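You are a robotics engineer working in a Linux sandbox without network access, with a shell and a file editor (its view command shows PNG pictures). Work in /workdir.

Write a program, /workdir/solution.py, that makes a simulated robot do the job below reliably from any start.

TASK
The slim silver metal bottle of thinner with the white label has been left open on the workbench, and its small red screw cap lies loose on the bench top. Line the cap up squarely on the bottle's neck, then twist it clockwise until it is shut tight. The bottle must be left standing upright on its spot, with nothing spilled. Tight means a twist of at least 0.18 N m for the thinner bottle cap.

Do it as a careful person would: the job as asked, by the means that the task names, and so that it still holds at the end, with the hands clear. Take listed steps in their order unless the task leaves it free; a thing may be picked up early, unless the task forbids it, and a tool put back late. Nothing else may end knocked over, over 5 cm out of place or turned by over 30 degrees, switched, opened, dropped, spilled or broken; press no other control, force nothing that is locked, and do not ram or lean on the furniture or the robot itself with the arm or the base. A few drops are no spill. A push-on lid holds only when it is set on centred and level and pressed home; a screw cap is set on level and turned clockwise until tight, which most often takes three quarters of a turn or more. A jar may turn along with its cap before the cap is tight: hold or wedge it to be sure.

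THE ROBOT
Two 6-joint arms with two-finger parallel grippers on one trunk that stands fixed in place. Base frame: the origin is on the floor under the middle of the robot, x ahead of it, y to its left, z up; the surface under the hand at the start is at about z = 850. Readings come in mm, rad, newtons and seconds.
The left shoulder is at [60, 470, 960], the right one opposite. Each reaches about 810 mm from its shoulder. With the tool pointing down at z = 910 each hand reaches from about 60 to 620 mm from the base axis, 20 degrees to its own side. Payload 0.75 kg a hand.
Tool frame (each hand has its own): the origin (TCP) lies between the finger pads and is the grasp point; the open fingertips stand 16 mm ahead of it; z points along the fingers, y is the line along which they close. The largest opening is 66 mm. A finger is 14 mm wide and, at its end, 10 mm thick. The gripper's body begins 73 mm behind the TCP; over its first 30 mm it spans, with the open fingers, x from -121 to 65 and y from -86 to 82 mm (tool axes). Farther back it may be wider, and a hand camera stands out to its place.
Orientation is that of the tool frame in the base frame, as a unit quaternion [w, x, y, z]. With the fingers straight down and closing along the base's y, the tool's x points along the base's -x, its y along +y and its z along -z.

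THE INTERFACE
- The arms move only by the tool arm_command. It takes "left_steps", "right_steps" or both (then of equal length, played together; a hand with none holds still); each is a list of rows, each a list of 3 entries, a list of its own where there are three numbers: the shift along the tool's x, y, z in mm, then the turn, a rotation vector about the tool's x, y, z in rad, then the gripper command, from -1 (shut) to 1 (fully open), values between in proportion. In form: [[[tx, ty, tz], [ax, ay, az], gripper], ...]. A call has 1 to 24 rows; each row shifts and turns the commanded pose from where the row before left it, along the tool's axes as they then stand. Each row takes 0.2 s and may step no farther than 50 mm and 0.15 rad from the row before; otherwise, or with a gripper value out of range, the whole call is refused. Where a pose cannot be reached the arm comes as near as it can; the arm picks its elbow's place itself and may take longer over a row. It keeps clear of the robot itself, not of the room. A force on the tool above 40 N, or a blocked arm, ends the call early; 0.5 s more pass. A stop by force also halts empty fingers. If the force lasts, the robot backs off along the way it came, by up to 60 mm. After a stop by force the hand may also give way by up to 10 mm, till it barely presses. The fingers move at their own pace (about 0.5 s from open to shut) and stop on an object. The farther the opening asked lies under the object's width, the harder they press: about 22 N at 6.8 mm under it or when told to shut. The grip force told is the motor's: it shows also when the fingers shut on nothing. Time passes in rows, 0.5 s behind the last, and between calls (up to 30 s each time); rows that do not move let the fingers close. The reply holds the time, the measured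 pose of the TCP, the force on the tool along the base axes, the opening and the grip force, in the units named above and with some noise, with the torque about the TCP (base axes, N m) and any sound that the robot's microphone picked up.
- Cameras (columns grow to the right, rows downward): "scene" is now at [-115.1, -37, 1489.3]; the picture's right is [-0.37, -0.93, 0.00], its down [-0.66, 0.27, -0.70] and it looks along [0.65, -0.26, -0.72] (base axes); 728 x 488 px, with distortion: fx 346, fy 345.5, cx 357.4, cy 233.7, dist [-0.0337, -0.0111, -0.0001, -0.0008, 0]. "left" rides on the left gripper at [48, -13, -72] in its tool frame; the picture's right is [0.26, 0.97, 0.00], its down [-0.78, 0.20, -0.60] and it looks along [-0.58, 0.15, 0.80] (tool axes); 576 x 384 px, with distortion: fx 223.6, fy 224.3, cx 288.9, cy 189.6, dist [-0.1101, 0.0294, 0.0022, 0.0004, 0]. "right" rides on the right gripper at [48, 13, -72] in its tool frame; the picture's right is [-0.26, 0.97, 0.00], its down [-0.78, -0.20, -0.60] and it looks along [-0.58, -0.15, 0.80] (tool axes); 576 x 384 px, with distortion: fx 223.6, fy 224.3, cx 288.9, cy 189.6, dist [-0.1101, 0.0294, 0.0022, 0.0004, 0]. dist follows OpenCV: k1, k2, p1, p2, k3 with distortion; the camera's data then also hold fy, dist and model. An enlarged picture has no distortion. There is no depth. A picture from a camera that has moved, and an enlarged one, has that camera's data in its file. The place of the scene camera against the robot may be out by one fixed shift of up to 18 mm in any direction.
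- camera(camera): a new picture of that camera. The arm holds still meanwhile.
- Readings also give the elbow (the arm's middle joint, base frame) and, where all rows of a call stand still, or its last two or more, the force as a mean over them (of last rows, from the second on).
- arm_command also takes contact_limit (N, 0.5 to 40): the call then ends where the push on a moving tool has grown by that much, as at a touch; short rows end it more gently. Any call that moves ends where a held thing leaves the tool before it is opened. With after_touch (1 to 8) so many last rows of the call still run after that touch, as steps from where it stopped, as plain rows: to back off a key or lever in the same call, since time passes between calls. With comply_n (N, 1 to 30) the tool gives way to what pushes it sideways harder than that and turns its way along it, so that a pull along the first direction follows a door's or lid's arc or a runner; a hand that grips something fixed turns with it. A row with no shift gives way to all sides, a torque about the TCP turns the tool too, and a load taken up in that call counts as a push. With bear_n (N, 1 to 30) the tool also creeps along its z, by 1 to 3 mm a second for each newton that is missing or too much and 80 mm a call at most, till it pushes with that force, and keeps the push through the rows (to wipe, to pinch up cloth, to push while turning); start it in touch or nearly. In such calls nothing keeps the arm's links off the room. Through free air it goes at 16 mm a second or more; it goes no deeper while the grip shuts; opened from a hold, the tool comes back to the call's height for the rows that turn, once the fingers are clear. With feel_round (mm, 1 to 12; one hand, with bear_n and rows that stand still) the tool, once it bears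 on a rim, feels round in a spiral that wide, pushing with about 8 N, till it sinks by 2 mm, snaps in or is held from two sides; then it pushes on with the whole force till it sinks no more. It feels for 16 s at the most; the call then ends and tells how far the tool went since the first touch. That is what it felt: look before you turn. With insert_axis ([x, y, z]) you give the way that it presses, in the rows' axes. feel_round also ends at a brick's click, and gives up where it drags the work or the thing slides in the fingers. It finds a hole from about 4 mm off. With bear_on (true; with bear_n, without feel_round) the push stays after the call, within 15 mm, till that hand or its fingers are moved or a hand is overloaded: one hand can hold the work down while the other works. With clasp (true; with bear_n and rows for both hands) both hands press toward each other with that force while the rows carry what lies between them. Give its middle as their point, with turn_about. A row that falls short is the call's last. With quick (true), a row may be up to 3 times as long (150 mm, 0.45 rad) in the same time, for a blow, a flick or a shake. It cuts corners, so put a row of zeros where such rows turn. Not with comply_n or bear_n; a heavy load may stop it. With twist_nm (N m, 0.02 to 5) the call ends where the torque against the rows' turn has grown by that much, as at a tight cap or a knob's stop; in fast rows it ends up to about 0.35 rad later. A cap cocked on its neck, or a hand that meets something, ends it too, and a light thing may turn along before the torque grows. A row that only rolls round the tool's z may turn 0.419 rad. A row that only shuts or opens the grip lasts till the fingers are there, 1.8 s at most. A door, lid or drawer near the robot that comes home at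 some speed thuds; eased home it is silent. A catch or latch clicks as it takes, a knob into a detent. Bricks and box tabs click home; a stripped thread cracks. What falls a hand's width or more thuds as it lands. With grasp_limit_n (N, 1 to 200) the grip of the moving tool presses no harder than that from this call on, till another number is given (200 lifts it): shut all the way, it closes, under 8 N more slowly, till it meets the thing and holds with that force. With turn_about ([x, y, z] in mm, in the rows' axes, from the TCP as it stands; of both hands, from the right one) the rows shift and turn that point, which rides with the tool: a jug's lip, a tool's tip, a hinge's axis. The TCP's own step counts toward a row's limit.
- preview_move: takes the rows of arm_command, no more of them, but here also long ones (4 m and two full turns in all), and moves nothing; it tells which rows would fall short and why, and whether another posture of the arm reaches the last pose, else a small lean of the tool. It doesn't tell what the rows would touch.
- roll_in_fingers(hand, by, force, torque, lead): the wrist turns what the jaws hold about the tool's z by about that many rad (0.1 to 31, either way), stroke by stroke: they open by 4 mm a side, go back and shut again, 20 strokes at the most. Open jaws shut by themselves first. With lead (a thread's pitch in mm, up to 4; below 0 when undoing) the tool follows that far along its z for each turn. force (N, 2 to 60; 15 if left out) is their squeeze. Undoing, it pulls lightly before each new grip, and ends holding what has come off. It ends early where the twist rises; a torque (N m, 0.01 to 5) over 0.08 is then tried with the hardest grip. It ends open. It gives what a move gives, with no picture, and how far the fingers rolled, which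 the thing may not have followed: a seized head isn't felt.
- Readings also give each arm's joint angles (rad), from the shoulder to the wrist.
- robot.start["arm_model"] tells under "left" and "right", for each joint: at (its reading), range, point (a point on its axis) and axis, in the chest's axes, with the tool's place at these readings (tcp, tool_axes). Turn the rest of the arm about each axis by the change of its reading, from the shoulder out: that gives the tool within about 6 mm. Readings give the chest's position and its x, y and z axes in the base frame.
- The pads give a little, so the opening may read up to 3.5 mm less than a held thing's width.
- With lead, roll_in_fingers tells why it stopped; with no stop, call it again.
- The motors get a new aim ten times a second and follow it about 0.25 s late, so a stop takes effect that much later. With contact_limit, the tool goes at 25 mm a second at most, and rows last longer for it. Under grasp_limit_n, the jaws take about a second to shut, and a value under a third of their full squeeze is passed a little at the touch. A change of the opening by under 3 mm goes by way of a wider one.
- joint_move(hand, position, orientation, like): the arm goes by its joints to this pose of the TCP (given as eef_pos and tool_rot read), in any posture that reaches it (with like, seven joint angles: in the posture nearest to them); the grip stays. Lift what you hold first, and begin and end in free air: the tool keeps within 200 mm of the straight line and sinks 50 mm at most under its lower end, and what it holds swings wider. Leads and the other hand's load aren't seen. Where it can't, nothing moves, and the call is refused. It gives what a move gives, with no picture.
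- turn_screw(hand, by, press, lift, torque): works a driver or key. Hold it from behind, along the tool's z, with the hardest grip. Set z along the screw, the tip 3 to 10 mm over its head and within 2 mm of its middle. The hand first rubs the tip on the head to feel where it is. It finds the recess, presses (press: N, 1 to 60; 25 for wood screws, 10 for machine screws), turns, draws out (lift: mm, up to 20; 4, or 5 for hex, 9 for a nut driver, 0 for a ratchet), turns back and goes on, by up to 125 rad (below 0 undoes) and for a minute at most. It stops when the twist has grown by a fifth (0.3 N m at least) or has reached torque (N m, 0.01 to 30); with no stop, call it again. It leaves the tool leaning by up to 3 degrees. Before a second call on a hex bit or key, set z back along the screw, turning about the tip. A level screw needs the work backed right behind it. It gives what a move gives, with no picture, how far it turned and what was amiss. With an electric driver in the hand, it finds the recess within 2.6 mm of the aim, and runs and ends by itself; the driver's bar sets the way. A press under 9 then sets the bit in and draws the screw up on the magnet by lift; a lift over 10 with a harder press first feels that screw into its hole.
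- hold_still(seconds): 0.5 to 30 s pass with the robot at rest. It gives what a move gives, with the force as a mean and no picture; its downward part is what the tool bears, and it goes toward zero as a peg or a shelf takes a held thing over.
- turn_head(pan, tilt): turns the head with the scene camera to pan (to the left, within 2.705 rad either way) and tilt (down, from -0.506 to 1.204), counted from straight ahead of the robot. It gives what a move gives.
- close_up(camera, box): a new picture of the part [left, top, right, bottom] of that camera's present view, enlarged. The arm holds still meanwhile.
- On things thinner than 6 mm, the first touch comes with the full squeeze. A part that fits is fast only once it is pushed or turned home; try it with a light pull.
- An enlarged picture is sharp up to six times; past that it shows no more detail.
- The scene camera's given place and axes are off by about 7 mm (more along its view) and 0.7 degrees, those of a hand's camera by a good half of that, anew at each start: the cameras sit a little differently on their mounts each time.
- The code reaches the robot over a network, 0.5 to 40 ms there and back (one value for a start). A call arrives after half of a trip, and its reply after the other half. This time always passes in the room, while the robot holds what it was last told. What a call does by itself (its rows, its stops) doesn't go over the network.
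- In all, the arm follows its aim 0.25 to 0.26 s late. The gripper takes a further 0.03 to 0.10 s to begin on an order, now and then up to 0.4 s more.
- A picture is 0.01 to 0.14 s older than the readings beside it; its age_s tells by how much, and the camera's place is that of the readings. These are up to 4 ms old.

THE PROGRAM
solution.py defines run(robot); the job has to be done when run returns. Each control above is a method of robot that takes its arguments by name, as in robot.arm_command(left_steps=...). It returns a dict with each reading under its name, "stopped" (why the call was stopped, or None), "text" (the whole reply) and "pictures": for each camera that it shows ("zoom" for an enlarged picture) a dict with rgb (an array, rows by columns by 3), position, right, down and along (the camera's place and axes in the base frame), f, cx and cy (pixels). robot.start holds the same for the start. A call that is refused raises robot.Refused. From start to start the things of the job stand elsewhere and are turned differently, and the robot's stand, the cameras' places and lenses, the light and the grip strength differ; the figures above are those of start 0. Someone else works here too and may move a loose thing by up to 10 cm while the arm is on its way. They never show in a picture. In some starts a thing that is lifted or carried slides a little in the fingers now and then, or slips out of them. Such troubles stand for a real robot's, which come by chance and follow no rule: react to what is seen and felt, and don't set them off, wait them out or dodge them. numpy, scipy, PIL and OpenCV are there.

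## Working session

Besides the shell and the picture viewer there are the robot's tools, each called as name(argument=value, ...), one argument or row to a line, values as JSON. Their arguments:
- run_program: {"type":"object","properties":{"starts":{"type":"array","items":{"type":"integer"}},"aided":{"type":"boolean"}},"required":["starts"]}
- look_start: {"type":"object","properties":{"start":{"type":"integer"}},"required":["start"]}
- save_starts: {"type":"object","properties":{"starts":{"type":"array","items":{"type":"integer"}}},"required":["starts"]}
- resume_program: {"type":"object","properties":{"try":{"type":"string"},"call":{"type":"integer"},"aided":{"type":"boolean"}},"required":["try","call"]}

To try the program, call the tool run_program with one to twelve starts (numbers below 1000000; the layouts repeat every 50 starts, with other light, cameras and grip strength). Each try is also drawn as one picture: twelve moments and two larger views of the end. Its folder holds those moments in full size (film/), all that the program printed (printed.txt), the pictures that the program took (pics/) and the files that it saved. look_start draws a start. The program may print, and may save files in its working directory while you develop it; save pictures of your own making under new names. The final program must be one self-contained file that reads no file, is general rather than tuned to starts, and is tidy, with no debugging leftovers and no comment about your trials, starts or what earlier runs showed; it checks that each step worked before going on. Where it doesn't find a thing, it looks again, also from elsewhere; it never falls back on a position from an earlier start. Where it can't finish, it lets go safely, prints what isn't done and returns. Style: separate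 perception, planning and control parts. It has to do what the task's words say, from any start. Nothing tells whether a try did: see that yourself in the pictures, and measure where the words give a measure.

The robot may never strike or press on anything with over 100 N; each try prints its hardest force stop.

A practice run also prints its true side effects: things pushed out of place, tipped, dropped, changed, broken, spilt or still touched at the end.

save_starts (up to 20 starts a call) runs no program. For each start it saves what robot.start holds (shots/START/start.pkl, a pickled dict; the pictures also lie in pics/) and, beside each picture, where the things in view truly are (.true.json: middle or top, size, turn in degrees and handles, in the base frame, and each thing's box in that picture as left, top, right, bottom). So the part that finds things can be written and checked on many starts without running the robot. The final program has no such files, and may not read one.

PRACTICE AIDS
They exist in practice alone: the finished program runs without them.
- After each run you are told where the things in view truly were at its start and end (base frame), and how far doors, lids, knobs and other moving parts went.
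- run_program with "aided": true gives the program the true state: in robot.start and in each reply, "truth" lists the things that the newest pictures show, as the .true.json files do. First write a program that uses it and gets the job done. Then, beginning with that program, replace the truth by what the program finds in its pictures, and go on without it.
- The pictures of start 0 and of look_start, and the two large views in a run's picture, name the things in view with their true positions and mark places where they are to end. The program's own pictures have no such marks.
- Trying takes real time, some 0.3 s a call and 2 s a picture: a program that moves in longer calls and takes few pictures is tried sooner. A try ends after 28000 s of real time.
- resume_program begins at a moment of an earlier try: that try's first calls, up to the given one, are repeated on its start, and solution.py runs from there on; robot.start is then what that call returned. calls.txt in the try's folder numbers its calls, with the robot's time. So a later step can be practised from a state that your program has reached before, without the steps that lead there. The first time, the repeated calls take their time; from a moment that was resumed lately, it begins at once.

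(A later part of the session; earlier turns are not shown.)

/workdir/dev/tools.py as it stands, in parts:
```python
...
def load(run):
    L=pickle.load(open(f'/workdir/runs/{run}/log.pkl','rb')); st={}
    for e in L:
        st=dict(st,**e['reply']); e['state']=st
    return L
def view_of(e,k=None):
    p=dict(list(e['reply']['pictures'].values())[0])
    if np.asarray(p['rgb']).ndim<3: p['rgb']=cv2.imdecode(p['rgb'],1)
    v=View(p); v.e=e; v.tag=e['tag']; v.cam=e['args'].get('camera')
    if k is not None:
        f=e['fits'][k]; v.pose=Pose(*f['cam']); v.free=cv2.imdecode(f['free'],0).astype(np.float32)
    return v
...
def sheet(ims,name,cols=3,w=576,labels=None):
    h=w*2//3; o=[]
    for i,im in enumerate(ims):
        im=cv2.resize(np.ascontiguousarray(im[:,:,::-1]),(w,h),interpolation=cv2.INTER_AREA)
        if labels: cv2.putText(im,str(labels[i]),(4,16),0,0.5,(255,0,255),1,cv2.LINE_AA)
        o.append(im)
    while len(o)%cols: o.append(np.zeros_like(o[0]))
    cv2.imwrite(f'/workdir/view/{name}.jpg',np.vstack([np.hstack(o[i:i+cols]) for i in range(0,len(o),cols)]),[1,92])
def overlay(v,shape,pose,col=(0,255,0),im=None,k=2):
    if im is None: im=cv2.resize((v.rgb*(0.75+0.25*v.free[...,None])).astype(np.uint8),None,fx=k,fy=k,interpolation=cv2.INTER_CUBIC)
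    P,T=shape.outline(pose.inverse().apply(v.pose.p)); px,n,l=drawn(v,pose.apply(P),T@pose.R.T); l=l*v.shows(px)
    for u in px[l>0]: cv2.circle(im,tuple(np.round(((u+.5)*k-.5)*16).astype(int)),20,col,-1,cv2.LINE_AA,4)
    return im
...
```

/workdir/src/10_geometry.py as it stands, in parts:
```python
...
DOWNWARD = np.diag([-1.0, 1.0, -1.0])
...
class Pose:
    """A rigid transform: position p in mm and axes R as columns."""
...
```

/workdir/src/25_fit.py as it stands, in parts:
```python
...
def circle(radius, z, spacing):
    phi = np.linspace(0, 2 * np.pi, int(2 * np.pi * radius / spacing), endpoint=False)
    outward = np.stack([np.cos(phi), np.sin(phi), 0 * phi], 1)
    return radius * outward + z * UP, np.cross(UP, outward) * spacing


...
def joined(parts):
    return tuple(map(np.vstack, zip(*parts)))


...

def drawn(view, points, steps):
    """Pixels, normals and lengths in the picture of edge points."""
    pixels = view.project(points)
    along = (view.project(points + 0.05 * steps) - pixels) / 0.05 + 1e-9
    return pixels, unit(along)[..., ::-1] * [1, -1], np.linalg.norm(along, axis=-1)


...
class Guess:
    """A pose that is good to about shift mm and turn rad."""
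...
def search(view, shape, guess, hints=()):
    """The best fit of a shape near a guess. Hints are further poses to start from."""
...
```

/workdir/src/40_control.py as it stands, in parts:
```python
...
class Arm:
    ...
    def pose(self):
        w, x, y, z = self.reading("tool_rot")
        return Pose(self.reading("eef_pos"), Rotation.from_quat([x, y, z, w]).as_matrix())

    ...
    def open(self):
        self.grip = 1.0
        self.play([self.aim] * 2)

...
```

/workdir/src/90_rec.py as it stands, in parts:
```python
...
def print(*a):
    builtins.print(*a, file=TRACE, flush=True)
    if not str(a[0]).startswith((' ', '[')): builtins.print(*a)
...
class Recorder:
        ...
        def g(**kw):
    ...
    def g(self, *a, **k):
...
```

View /workdir/view/a.jpg

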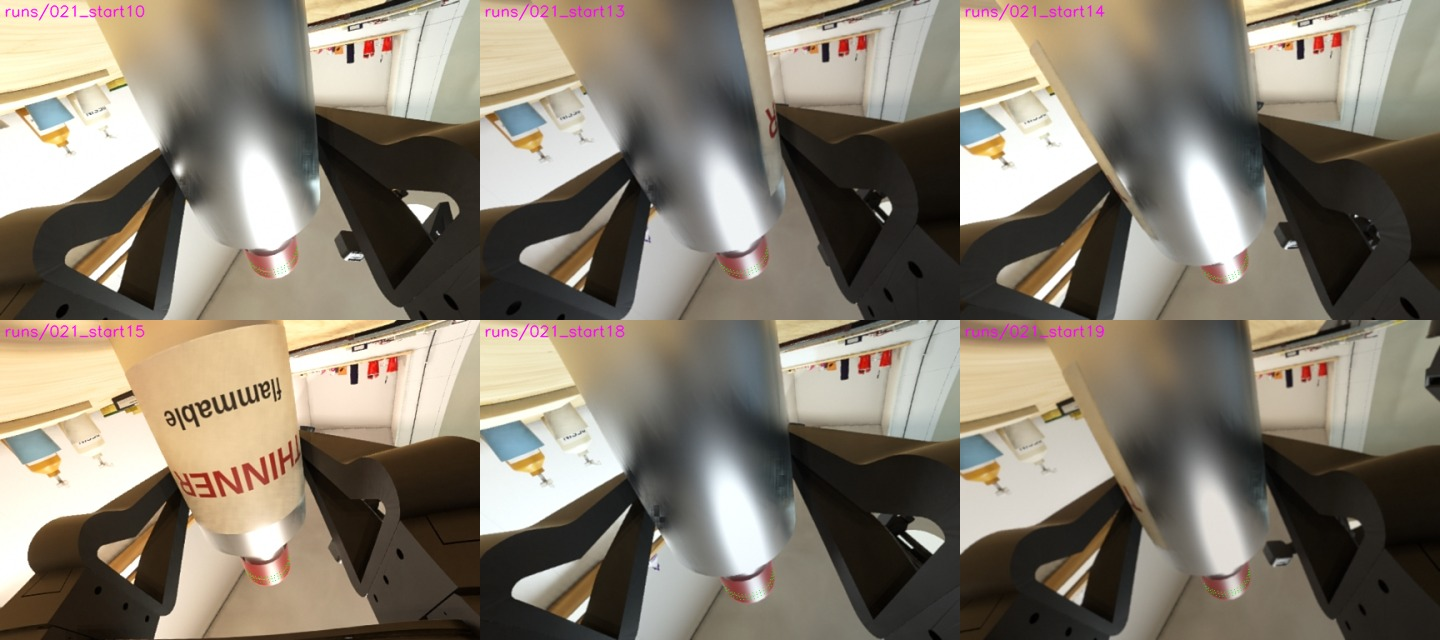

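```bash
cd /workdir; cat > /tmp/a.py <<'E'
exec(open('dev/tools.py').read())
import os
np.set_printoptions(precision=0)
for d in sorted(glob.glob('runs/021_*')+glob.glob('runs/019_*')):
    L=load(os.path.basename(d))
    S=[i for i,e in enumerate(L) if e['tag'].startswith('close_bottle/seat') and e['name']=='arm_command']
    T=[i for i,e in enumerate(L) if 'twist' in e['tag']]
    if not S: continue
    F=lambda i,h: np.array(L[i]['state'][h+'_ft_force'])
    s=' '.join('R%s L%s z%.1f'%(F(i,'right'),F(i,'left'),L[i]['state']['left_eef_pos'][2]) for i in S[-3:])
    print(d[5:],s, T and 'twist max R %.0f L %.0f'%(max(np.linalg.norm(F(i,'right')) for i in T),max(np.linalg.norm(F(i,'left')) for i in T)))
L=load('021_start16')
for i in range(96,103): 
    e=L[i]; print(i,e['tag'],e['args'] if e['name']=='arm_command' else '',e['state']['left_eef_pos'],e['state']['right_eef_pos'],e['state']['right_ft_force'],e['state']['left_ft_force'])
E
python3 /tmp/a.py
```

```text
019_start1 R[-1. -0.  0.] L[ 15. -16.   6.] z1019.2 R[-1. -1. -1.] L[ 5. -7.  6.] z1012.9 R[ 0. -0. -0.] L[ 4. -4. 16.] z1011.5 twist max R 2 L 25
019_start11 R[-0. -0.  0.] L[ 17. -19.   6.] z1014.5 R[0. 0. 0.] L[ 16. -18.   6.] z1013.2 R[ 1.  0. -1.] L[ 12. -13.  15.] z1011.4 twist max R 2 L 27
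019_start12 R[-0.  1.  0.] L[ 2. -2.  7.] z1020.3 R[ 0.  2. -0.] L[  9. -11.   8.] z1014.5 R[-5. -7.  0.] L[  9. -13.  15.] z1014.3 twist max R 8 L 27
019_start2 R[-1.  0.  1.] L[-6.  8. -8.] z1012.6 R[ 0.  0. -0.] L[  6. -10.   5.] z1008.5 R[-1. -3. -0.] L[  7. -11.  20.] z1007.2 twist max R 2 L 22
019_start22 R[ 0. -1.  0.] L[-12.  18.  -7.] z1019.1 R[ 0. -0.  0.] L[ 5. -8.  6.] z1015.9 R[-0. -0.  0.] L[ 6. -7.  6.] z1011.7 twist max R 2 L 31
019_start36 R[-0.  1.  0.] L[-1.  0. -9.] z1016.0 R[1. 1. 0.] L[  8. -12.   8.] z1012.4 R[-0.  1.  0.] L[ 10. -14.  10.] z1011.0 twist max R 2 L 28
019_start4 R[ 1. -1. -1.] L[ 13. -17.   4.] z1015.1 R[ 0. -1.  1.] L[ 7. -9.  8.] z1010.6 R[ 0. -0. -0.] L[ 11. -13.  13.] z1010.6 twist max R 2 L 23
019_start47 R[ 0.  0. -0.] L[-12.  16.  -7.] z1018.7 R[ 0. -1. -0.] L[ 6. -6.  7.] z1015.6 R[-0.  0.  0.] L[-7.  9.  1.] z1011.5 twist max R 2 L 21
019_start5 R[-0.  0.  0.] L[ 14. -20.   6.] z1015.8 R[ 0.  0. -1.] L[ 14. -19.   7.] z1014.1 R[ 0.  1. -0.] L[ 13. -18.  10.] z1013.7 twist max R 2 L 25
019_start6 R[-1.  0. -1.] L[ 0. -0. -2.] z1016.4 R[0. 1. 0.] L[ 10. -11.   6.] z1011.0 R[-1. -0.  1.] L[10. -9. 10.] z1010.8 twist max R 2 L 22
019_start7 R[-1. -1.  0.] L[10. -8.  6.] z1018.5 R[ 2.  3. -0.] L[ 10. -13.  13.] z1013.4 R[2. 3. 0.] L[ 10. -13.  15.] z1013.4 twist max R 4 L 22
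019_start8 R[-1. -1.  0.] L[ 1. -1. -7.] z1021.1 R[-0.  0. -0.] L[ 8. -8.  5.] z1014.5 R[-0. -1.  0.] L[ 14. -13.  13.] z1014.3 twist max R 2 L 25
021_start10 R[1. 3. 1.] L[ 13. -13.   4.] z1013.8 R[0. 1. 0.] L[ 17. -19.   9.] z1008.9 R[1. 2. 1.] L[ 12. -13.  14.] z1008.7 twist max R 3 L 24
021_start13 R[ 2.  1. -0.] L[-2.  4.  4.] z1018.5 R[1. 2. 0.] L[ 7. -8. 13.] z1012.2 R[-0.  1.  0.] L[ 4. -5.  6.] z1012.1 twist max R 2 L 25
021_start14 R[ 0. -1.  0.] L[-3.  2. -8.] z1014.2 R[ 0. -1.  1.] L[ 16. -20.   7.] z1010.2 R[ 1. -0.  0.] L[ 11. -15.  14.] z1009.3 twist max R 4 L 26
021_start15 R[-1. -2.  0.] L[ 15. -20.   7.] z1012.2 R[ 1.  1. -0.] L[ 16. -22.  10.] z1009.2 R[ 1. -0.  0.] L[ 15. -20.  13.] z1009.1 twist max R 2 L 28
021_start16 R[1. 2. 1.] L[-16.  17.  -8.] z1021.7 R[ 1.  0. -0.] L[ 18. -17.   7.] z1019.6 R[-2. -3.  1.] L[-5.  6. -6.] z1012.9 []
021_start17 R[-1. -3. -1.] L[-2. -0. -9.] z1056.2 R[-1. -2. -0.] L[ 4. -4.  3.] z1057.7 R[1. 0. 1.] L[ 1. -0.  0.] z1055.8 []
021_start18 R[ 0. -1.  1.] L[ 7. -7. -2.] z1017.0 R[-1. -2.  0.] L[ 17. -15.  12.] z1011.1 R[-2. -2. -1.] L[-4.  7.  6.] z1011.0 twist max R 2 L 29
021_start19 R[ 1. -0.  0.] L[-1.  4.  3.] z1015.8 R[ 0.  1. -0.] L[ 4. -8. 16.] z1011.7 R[ 1.  1. -0.] L[ 11. -17.  16.] z1011.6 twist max R 2 L 26
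021_start20 R[2. 3. 0.] L[ 1. -1.  5.] z1044.2 R[ 2.  2. -0.] L[ 2. -2.  8.] z1031.1 R[-0. -3. -0.] L[ 6. -6.  4.] z1028.7 []
021_start21 R[-1. -2. -2.] L[ 10. -10.   0.] z1016.1 R[-2. -1. -3.] L[ 14. -15.  12.] z1012.0 R[-2. -2.  0.] L[ 12. -11.  20.] z1011.5 twist max R 3 L 26
021_start36 R[1. 3. 0.] L[ 2. -4. -4.] z1014.5 R[1. 2. 1.] L[ 12. -20.   7.] z1013.0 R[0. 3. 1.] L[ 10. -16.  14.] z1010.5 twist max R 3 L 26
021_start9 R[-0.  2.  0.] L[ 10. -10.   0.] z1014.7 R[1. 2. 0.] L[ 15. -16.  12.] z1009.4 R[ 1.  2. -0.] L[ 4. -2. 12.] z1009.4 twist max R 5 L 28
96 close_bottle/seat/settle {'left_steps': [[[9.8274, -1.1953, 3.7886], [-0.003429, -0.008729, -0.000626], -1.0], [[6.3874, -0.2342, 0.736], [0.00034, -0.000275, -0.000195], -1.0], [[6.3855, -0.2324, 0.7348], [0.000339, -0.000274, -0.000198], -1.0], [[6.3834, -0.2305, 0.7337], [0.000337, -0.000274, -0.000202], -1.0]]} [376.0, 129.5, 1021.7] [379.4, 126.2, 927.9] [0.6, 1.8, 0.9] [-16.2, 16.6, -8.5]
97 close_bottle/seat/settle {'left_steps': [[[-4.3131, 4.2569, -11.0465], [0.010258, 0.01797, 0.001459], -1.0]]} [374.3, 129.8, 1019.6] [379.4, 126.2, 927.9] [1.1, 0.1, -0.3] [17.9, -17.2, 6.7]
98 close_bottle/seat/see_held  [374.3, 129.8, 1019.6] [379.4, 126.2, 927.9] [1.1, 0.1, -0.3] [17.9, -17.2, 6.7]
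99 close_bottle/seat/see_held  [374.3, 129.8, 1019.6] [379.4, 126.2, 927.9] [1.1, 0.1, -0.3] [17.9, -17.2, 6.7]
100 close_bottle/seat {'left_steps': [[[0.1621, -0.3926, 3.425], [0.00817, 0.005616, 0.000343], -1.0], [[-0.1367, 0.0666, 2.9579], [0.006944, 0.005107, -0.001423], -1.0]]} [374.3, 130.1, 1012.9] [379.8, 126.0, 927.8] [-2.0, -2.8, 1.3] [-5.2, 5.8, -5.6]
101 recover {'left_steps': [[[0.0528, 0.3752, -2.7036], [0.009347, 0.00528, -6e-05], -1.0]]} [374.0, 130.3, 1013.0] [379.5, 126.2, 927.9] [-1.7, -2.7, 1.7] [-4.4, 5.2, -6.1]
102 recover/park/open {'left_steps': [[[0.0, 0.0, 0.0], [0.0, 0.0, 0.0], 1.0], [[0.0, 0.0, 0.0], [0.0, 0.0, 0.0], 1.0]]} [374.1, 130.2, 1013.2] [379.6, 126.2, 927.9] [-1.7, -3.3, -0.4] [0.6, -1.6, -1.5]
```

```bash
cd /workdir; cp -r src /tmp/src_v2; python3 - <<'E'
import re
p='src/25_fit.py'; s=open(p).read()
s=s.replace('''def drawn(view, points, steps):''','''class Cup(Lathe):
    """A solid of revolution that is open at its foot, and hollow up to a floor."""

    def __init__(self, profile, spacing, floor):
        super().__init__(profile, spacing)
        self.foot, self.floor = self.profile[0, 1], floor

    def outline(self, eye):
        if eye[2] >= self.foot:
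            return super().outline(eye)
        points, steps = circle(self.radius - 0.3, self.floor, self.spacing)
        through = points + (eye - points) * (self.foot - self.floor) / (eye[2] - self.floor)
        shown = np.hypot(through[:, 0], through[:, 1]) < self.radius - 0.5
        return joined([super().outline(eye), (points[shown], steps[shown])])


def drawn(view, points, steps):''')
open(p,'w').write(s)
E
cat > /tmp/a.py <<'E'
exec(open('dev/tools.py').read())
L=load('023_start17'); ims=[]; lab=[]
for i in (4,10,13,19):
    e=L[i]; v=view_of(e,0 if i>4 else None); g=Pose(*e['fits'][0]['guess']) if i>4 else Pose([350.6,293.1,850],DOWNWARD)
    for fl in (-12,-11,-10,-8,-6,-5,-4):
        C=Cup([(16.45,-25),(16.45,-1),(15.5,0)],0.6,fl)
        f=search(v,C,Guess(g,8,0.04)); print(i,fl,'%.2f %.0f'%(f.support,f.merit),f.pose.p,np.degrees(f.pose.R[:2,2]))
        if fl in(-12,): ims.append(overlay(v,C,f.pose)); lab.append((i,fl))
sheet(ims,'a',2,700,lab)
E
python3 /tmp/a.py
```

```text
4 -12 0.69 170 [361.48 296.85 835.41] [-0.46 -0.53]
4 -11 0.88 242 [360.95 296.63 835.39] [-2.8  -1.54]
4 -10 0.89 249 [361.43 296.82 835.54] [-0.25 -0.42]
4 -8 0.86 234 [359.28 295.88 839.74] [4.21 1.87]
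4 -6 0.80 199 [355.98 294.46 845.17] [7.36 3.72]
4 -5 0.71 171 [361.37 296.79 835.69] [-0.01 -0.33]
4 -4 0.71 171 [361.36 296.8  835.7 ] [-0.02 -0.29]
10 -12 0.72 504 [368.18 302.3  841.05] [0.9  4.08]
10 -11 0.80 580 [368.09 302.95 840.26] [0.71 5.48]
10 -10 0.81 600 [368.11 302.99 840.34] [0.75 5.59]
10 -8 0.84 624 [368.06 302.9  841.08] [0.61 5.53]
10 -6 0.82 607 [368.03 302.79 841.81] [0.51 5.39]
10 -5 0.76 538 [368.2  302.75 841.18] [0.94 5.18]
10 -4 0.78 560 [368.34 302.99 841.01] [1.3  5.73]
13 -12 0.61 252 [361.81 288.36 837.82] [0.64 7.03]
13 -11 0.69 307 [361.83 288.36 837.81] [0.7  7.06]
13 -10 0.71 316 [362.06 288.4  837.53] [1.34 7.43]
13 -8 0.71 336 [361.97 287.17 837.71] [0.95 3.54]
13 -6 0.72 339 [362.31 287.11 837.51] [1.88 3.61]
13 -5 0.72 344 [362.29 286.98 838.03] [1.76 2.69]
13 -4 0.67 314 [362.27 286.99 839.32] [1.56 1.46]
19 -12 0.64 428 [363.51 285.27 841.08] [-1.21  8.45]
19 -11 0.68 483 [363.9  284.85 840.85] [-0.18  7.31]
19 -10 0.73 549 [364.1  284.62 840.86] [0.34 6.65]
19 -8 0.72 535 [364.47 284.36 840.92] [1.32 5.87]
19 -6 0.69 521 [364.84 283.85 840.73] [2.24 4.57]
19 -5 0.65 497 [364.81 283.71 841.64] [2.45 3.35]
19 -4 0.64 436 [364.7  284.46 840.89] [1.9  6.18]
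```

View /workdir/view/a.jpg

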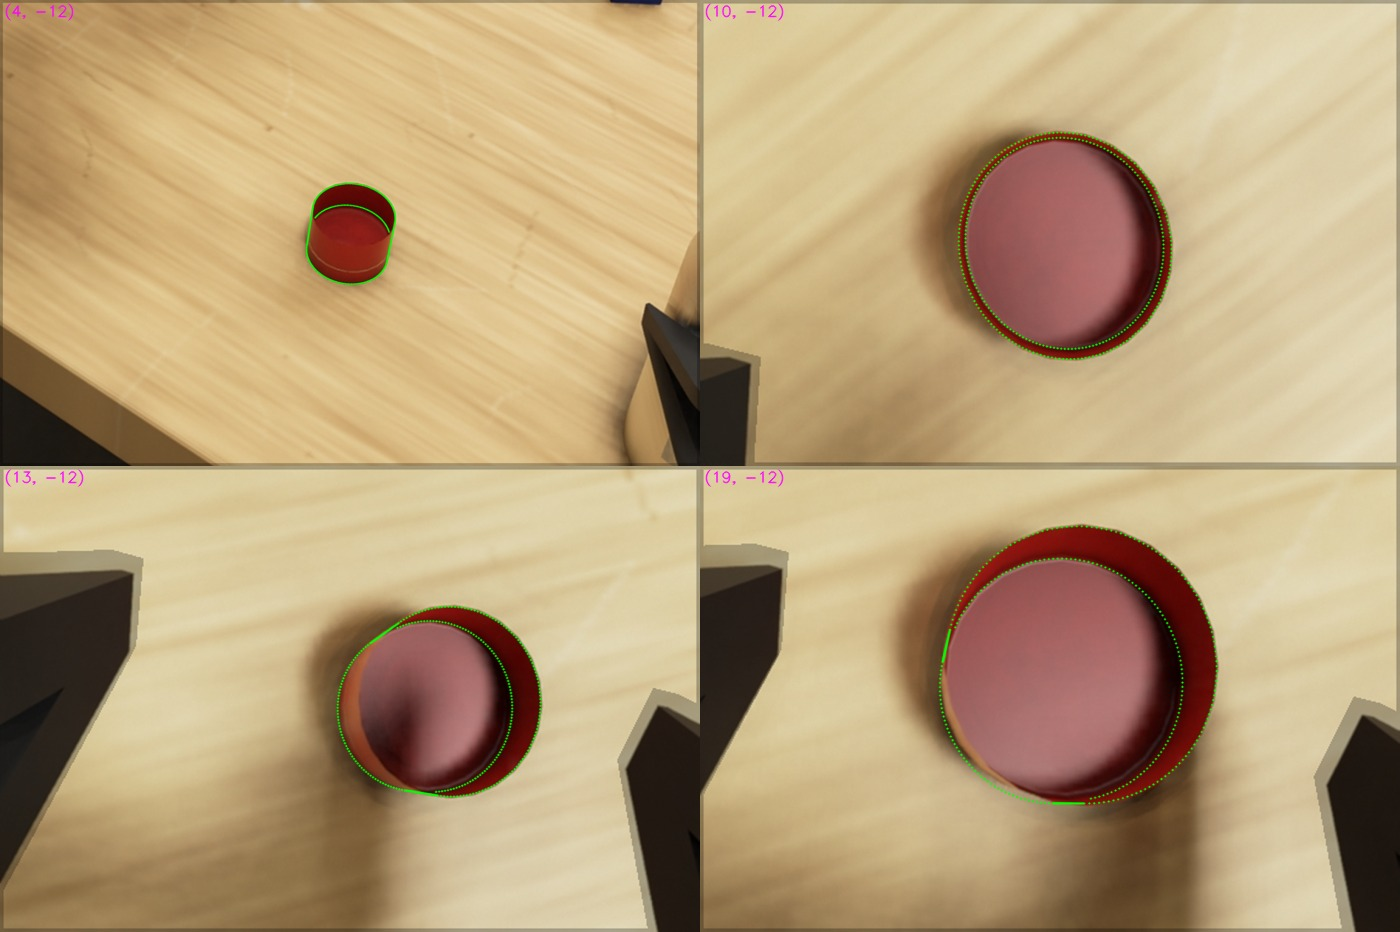

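```bash
cd /workdir; cat > /tmp/a.py <<'E'
exec(open('dev/tools.py').read())
class Cup2(Lathe):
    def __init__(s,fl,r,rim): super().__init__([(16.45,-25),(16.45,-1),(15.5,0)],0.6); s.fl,s.r,s.rim=fl,r,rim
    def outline(s,eye):
        points,steps=circle(s.r,s.fl,0.6); through=points+(eye-points)*(-25-s.fl)/(eye[2]-s.fl)
        shown=np.hypot(through[:,0],through[:,1])<15.95
        P=[super().outline(eye),(points[shown],steps[shown])]
        if s.rim:
            p,t=circle(16.45,-25,0.6); k=p[:,:2]@eye[:2]/16.45-16.45>0; P.append((p[k],t[k]))
        return joined(P)
L=load('023_start17'); ims=[]; lab=[]
V=[]
for i in (4,10,13,19):
    e=L[i]; v=view_of(e,0 if i>4 else None); g=Pose(*e['fits'][0]['guess']) if i>4 else Pose([350.6,293.1,850],DOWNWARD)
    V.append((v,Pose(g.p,DOWNWARD)))
for rim in (0,1):
  for fl in (-12,-11,-10,-9):
    for r in (15.2,15.5,15.8,16.1):
        F=[search(v,Cup2(fl,r,rim),Guess(g,8,0.05)) for v,g in V]
        print(rim,fl,r,' '.join('%.2f %4.0f %s'%(f.support,f.merit,np.degrees(f.pose.R[:2,2]).round(1)) for f in F))
E
python3 /tmp/a.py
```

```text
0 -12 15.2 0.89  247 [-2.5 -1.5] 0.68  441 [0.8 8.8] 0.65  304 [1.6 4.4] 0.60  438 [1.7 6.5]
0 -12 15.5 0.89  243 [-3.6 -2. ] 0.76  533 [2.9 5.7] 0.67  304 [1.6 6.1] 0.65  472 [1.6 6.4]
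0 -12 15.8 0.87  235 [-4.6 -2.3] 0.83  619 [1.1 5.6] 0.71  327 [1.  7.1] 0.71  529 [0.7 6.8]
0 -12 16.1 0.86  226 [-5.3 -2.6] 0.79  575 [0.4 5.8] 0.63  267 [0.7 7.1] 0.61  400 [2.3 6.5]
0 -11 15.2 0.88  247 [ 0.3 -0.1] 0.64  408 [3.1 3.3] 0.66  309 [1.7 3.2] 0.60  440 [2. 6.]
0 -11 15.5 0.89  249 [-0.7 -0.6] 0.72  491 [1.2 7.7] 0.68  318 [1.5 4.3] 0.66  483 [1.8 6.6]
0 -11 15.8 0.89  248 [-1.8 -1.1] 0.81  593 [1.1 5.4] 0.70  325 [1.1 6.8] 0.74  557 [0.9 6.6]
0 -11 16.1 0.89  244 [-2.8 -1.5] 0.81  600 [0.8 5.7] 0.71  324 [0.9 7. ] 0.69  494 [0.1 7.1]
0 -10 15.2 0.86  238 [2.8 1.1] 0.67  420 [0.5 8.8] 0.64  295 [2.  2.3] 0.55  382 [3.3 5.3]
0 -10 15.5 0.87  245 [1.9 0.6] 0.71  478 [1.1 7.9] 0.68  324 [1.8 3.1] 0.69  532 [2.6 5.7]
0 -10 15.8 0.88  248 [0.9 0.2] 0.78  564 [2.  6.3] 0.69  323 [1.8 4. ] 0.71  531 [1.3 6.3]
0 -10 16.1 0.89  248 [-0.1 -0.4] 0.83  618 [0.8 5.6] 0.70  315 [1.3 7.3] 0.74  557 [0.4 6.6]
0 -9 15.2 0.83  225 [4.9 2.2] 0.64  403 [3.4 4. ] 0.60  250 [0.4 6.6] 0.50  321 [2.1 2.1]
0 -9 15.5 0.85  236 [4.1 1.8] 0.71  470 [1.  7.8] 0.66  305 [1.8 3.5] 0.64  464 [3.1 5.5]
0 -9 15.8 0.86  241 [3.3 1.4] 0.79  569 [1.8 6.3] 0.67  297 [2.6 6.1] 0.76  588 [2.3 6.4]
0 -9 16.1 0.88  245 [2.4 0.9] 0.84  627 [0.7 5.6] 0.73  345 [0.8 4.2] 0.73  538 [1.2 6.6]
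1 -12 15.2 0.81  285 [-0.  -0.4] 0.66  475 [4.1 4.4] 0.67  387 [1.5 4.6] 0.58  473 [1.8 6.4]
1 -12 15.5 0.76  258 [ 0.1 -0.3] 0.78  561 [2.5 6.6] 0.69  403 [0.9 6.5] 0.62  507 [1.6 6.2]
1 -12 15.8 0.74  238 [-4.1 -2. ] 0.83  619 [1.1 5.6] 0.71  418 [0.8 6.6] 0.68  572 [0.8 6.7]
1 -12 16.1 0.70  227 [ 0.1 -0.4] 0.79  577 [0.5 5.7] 0.64  348 [0.5 6.6] 0.58  429 [2.3 6.4]
1 -11 15.2 0.85  304 [ 0.2 -0.3] 0.66  468 [4.  4.7] 0.66  383 [1.8 3.8] 0.57  457 [2.  6.1]
1 -11 15.5 0.85  304 [-0.1 -0.4] 0.73  503 [3.1 5.6] 0.69  402 [1.4 4.6] 0.65  539 [2.  6.5]
1 -11 15.8 0.84  298 [-0.3 -0.5] 0.80  589 [1.2 5.5] 0.72  425 [0.9 6.5] 0.70  594 [1.  6.5]
1 -11 16.1 0.78  268 [ 0.  -0.4] 0.81  600 [0.8 5.7] 0.71  409 [0.6 6.6] 0.57  412 [2.9 6.3]
1 -10 15.2 0.78  265 [ 0.2 -0.3] 0.66  462 [3.8 4.5] 0.64  354 [2.2 2.7] 0.56  419 [0.7 6.5]
1 -10 15.5 0.84  301 [ 0.6 -0. ] 0.70  470 [3.  4.9] 0.68  393 [2.1 3.5] 0.68  571 [2.4 6.3]
1 -10 15.8 0.85  305 [ 0.4 -0.1] 0.79  564 [2.  6.3] 0.70  404 [1.9 4.2] 0.67  549 [1.2 6.5]
1 -10 16.1 0.85  305 [ 0.  -0.4] 0.83  618 [0.8 5.6] 0.72  425 [1.  6.6] 0.71  594 [0.4 6.4]
1 -9 15.2 0.70  226 [-0.1 -0.4] 0.65  452 [3.8 4.6] 0.63  344 [0.4 6.5] 0.51  352 [4.6 4.4]
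1 -9 15.5 0.72  235 [ 0.1 -0.3] 0.70  498 [3.4 5.6] 0.67  382 [1.7 4.2] 0.59  466 [2.8 4.3]
1 -9 15.8 0.76  257 [ 0.2 -0.3] 0.78  562 [1.9 5.9] 0.68  387 [2.5 5.9] 0.72  610 [2.3 6.2]
1 -9 16.1 0.83  298 [ 0.6 -0. ] 0.84  627 [0.7 5.6] 0.73  430 [0.8 4.6] 0.70  582 [1.2 6.5]
```

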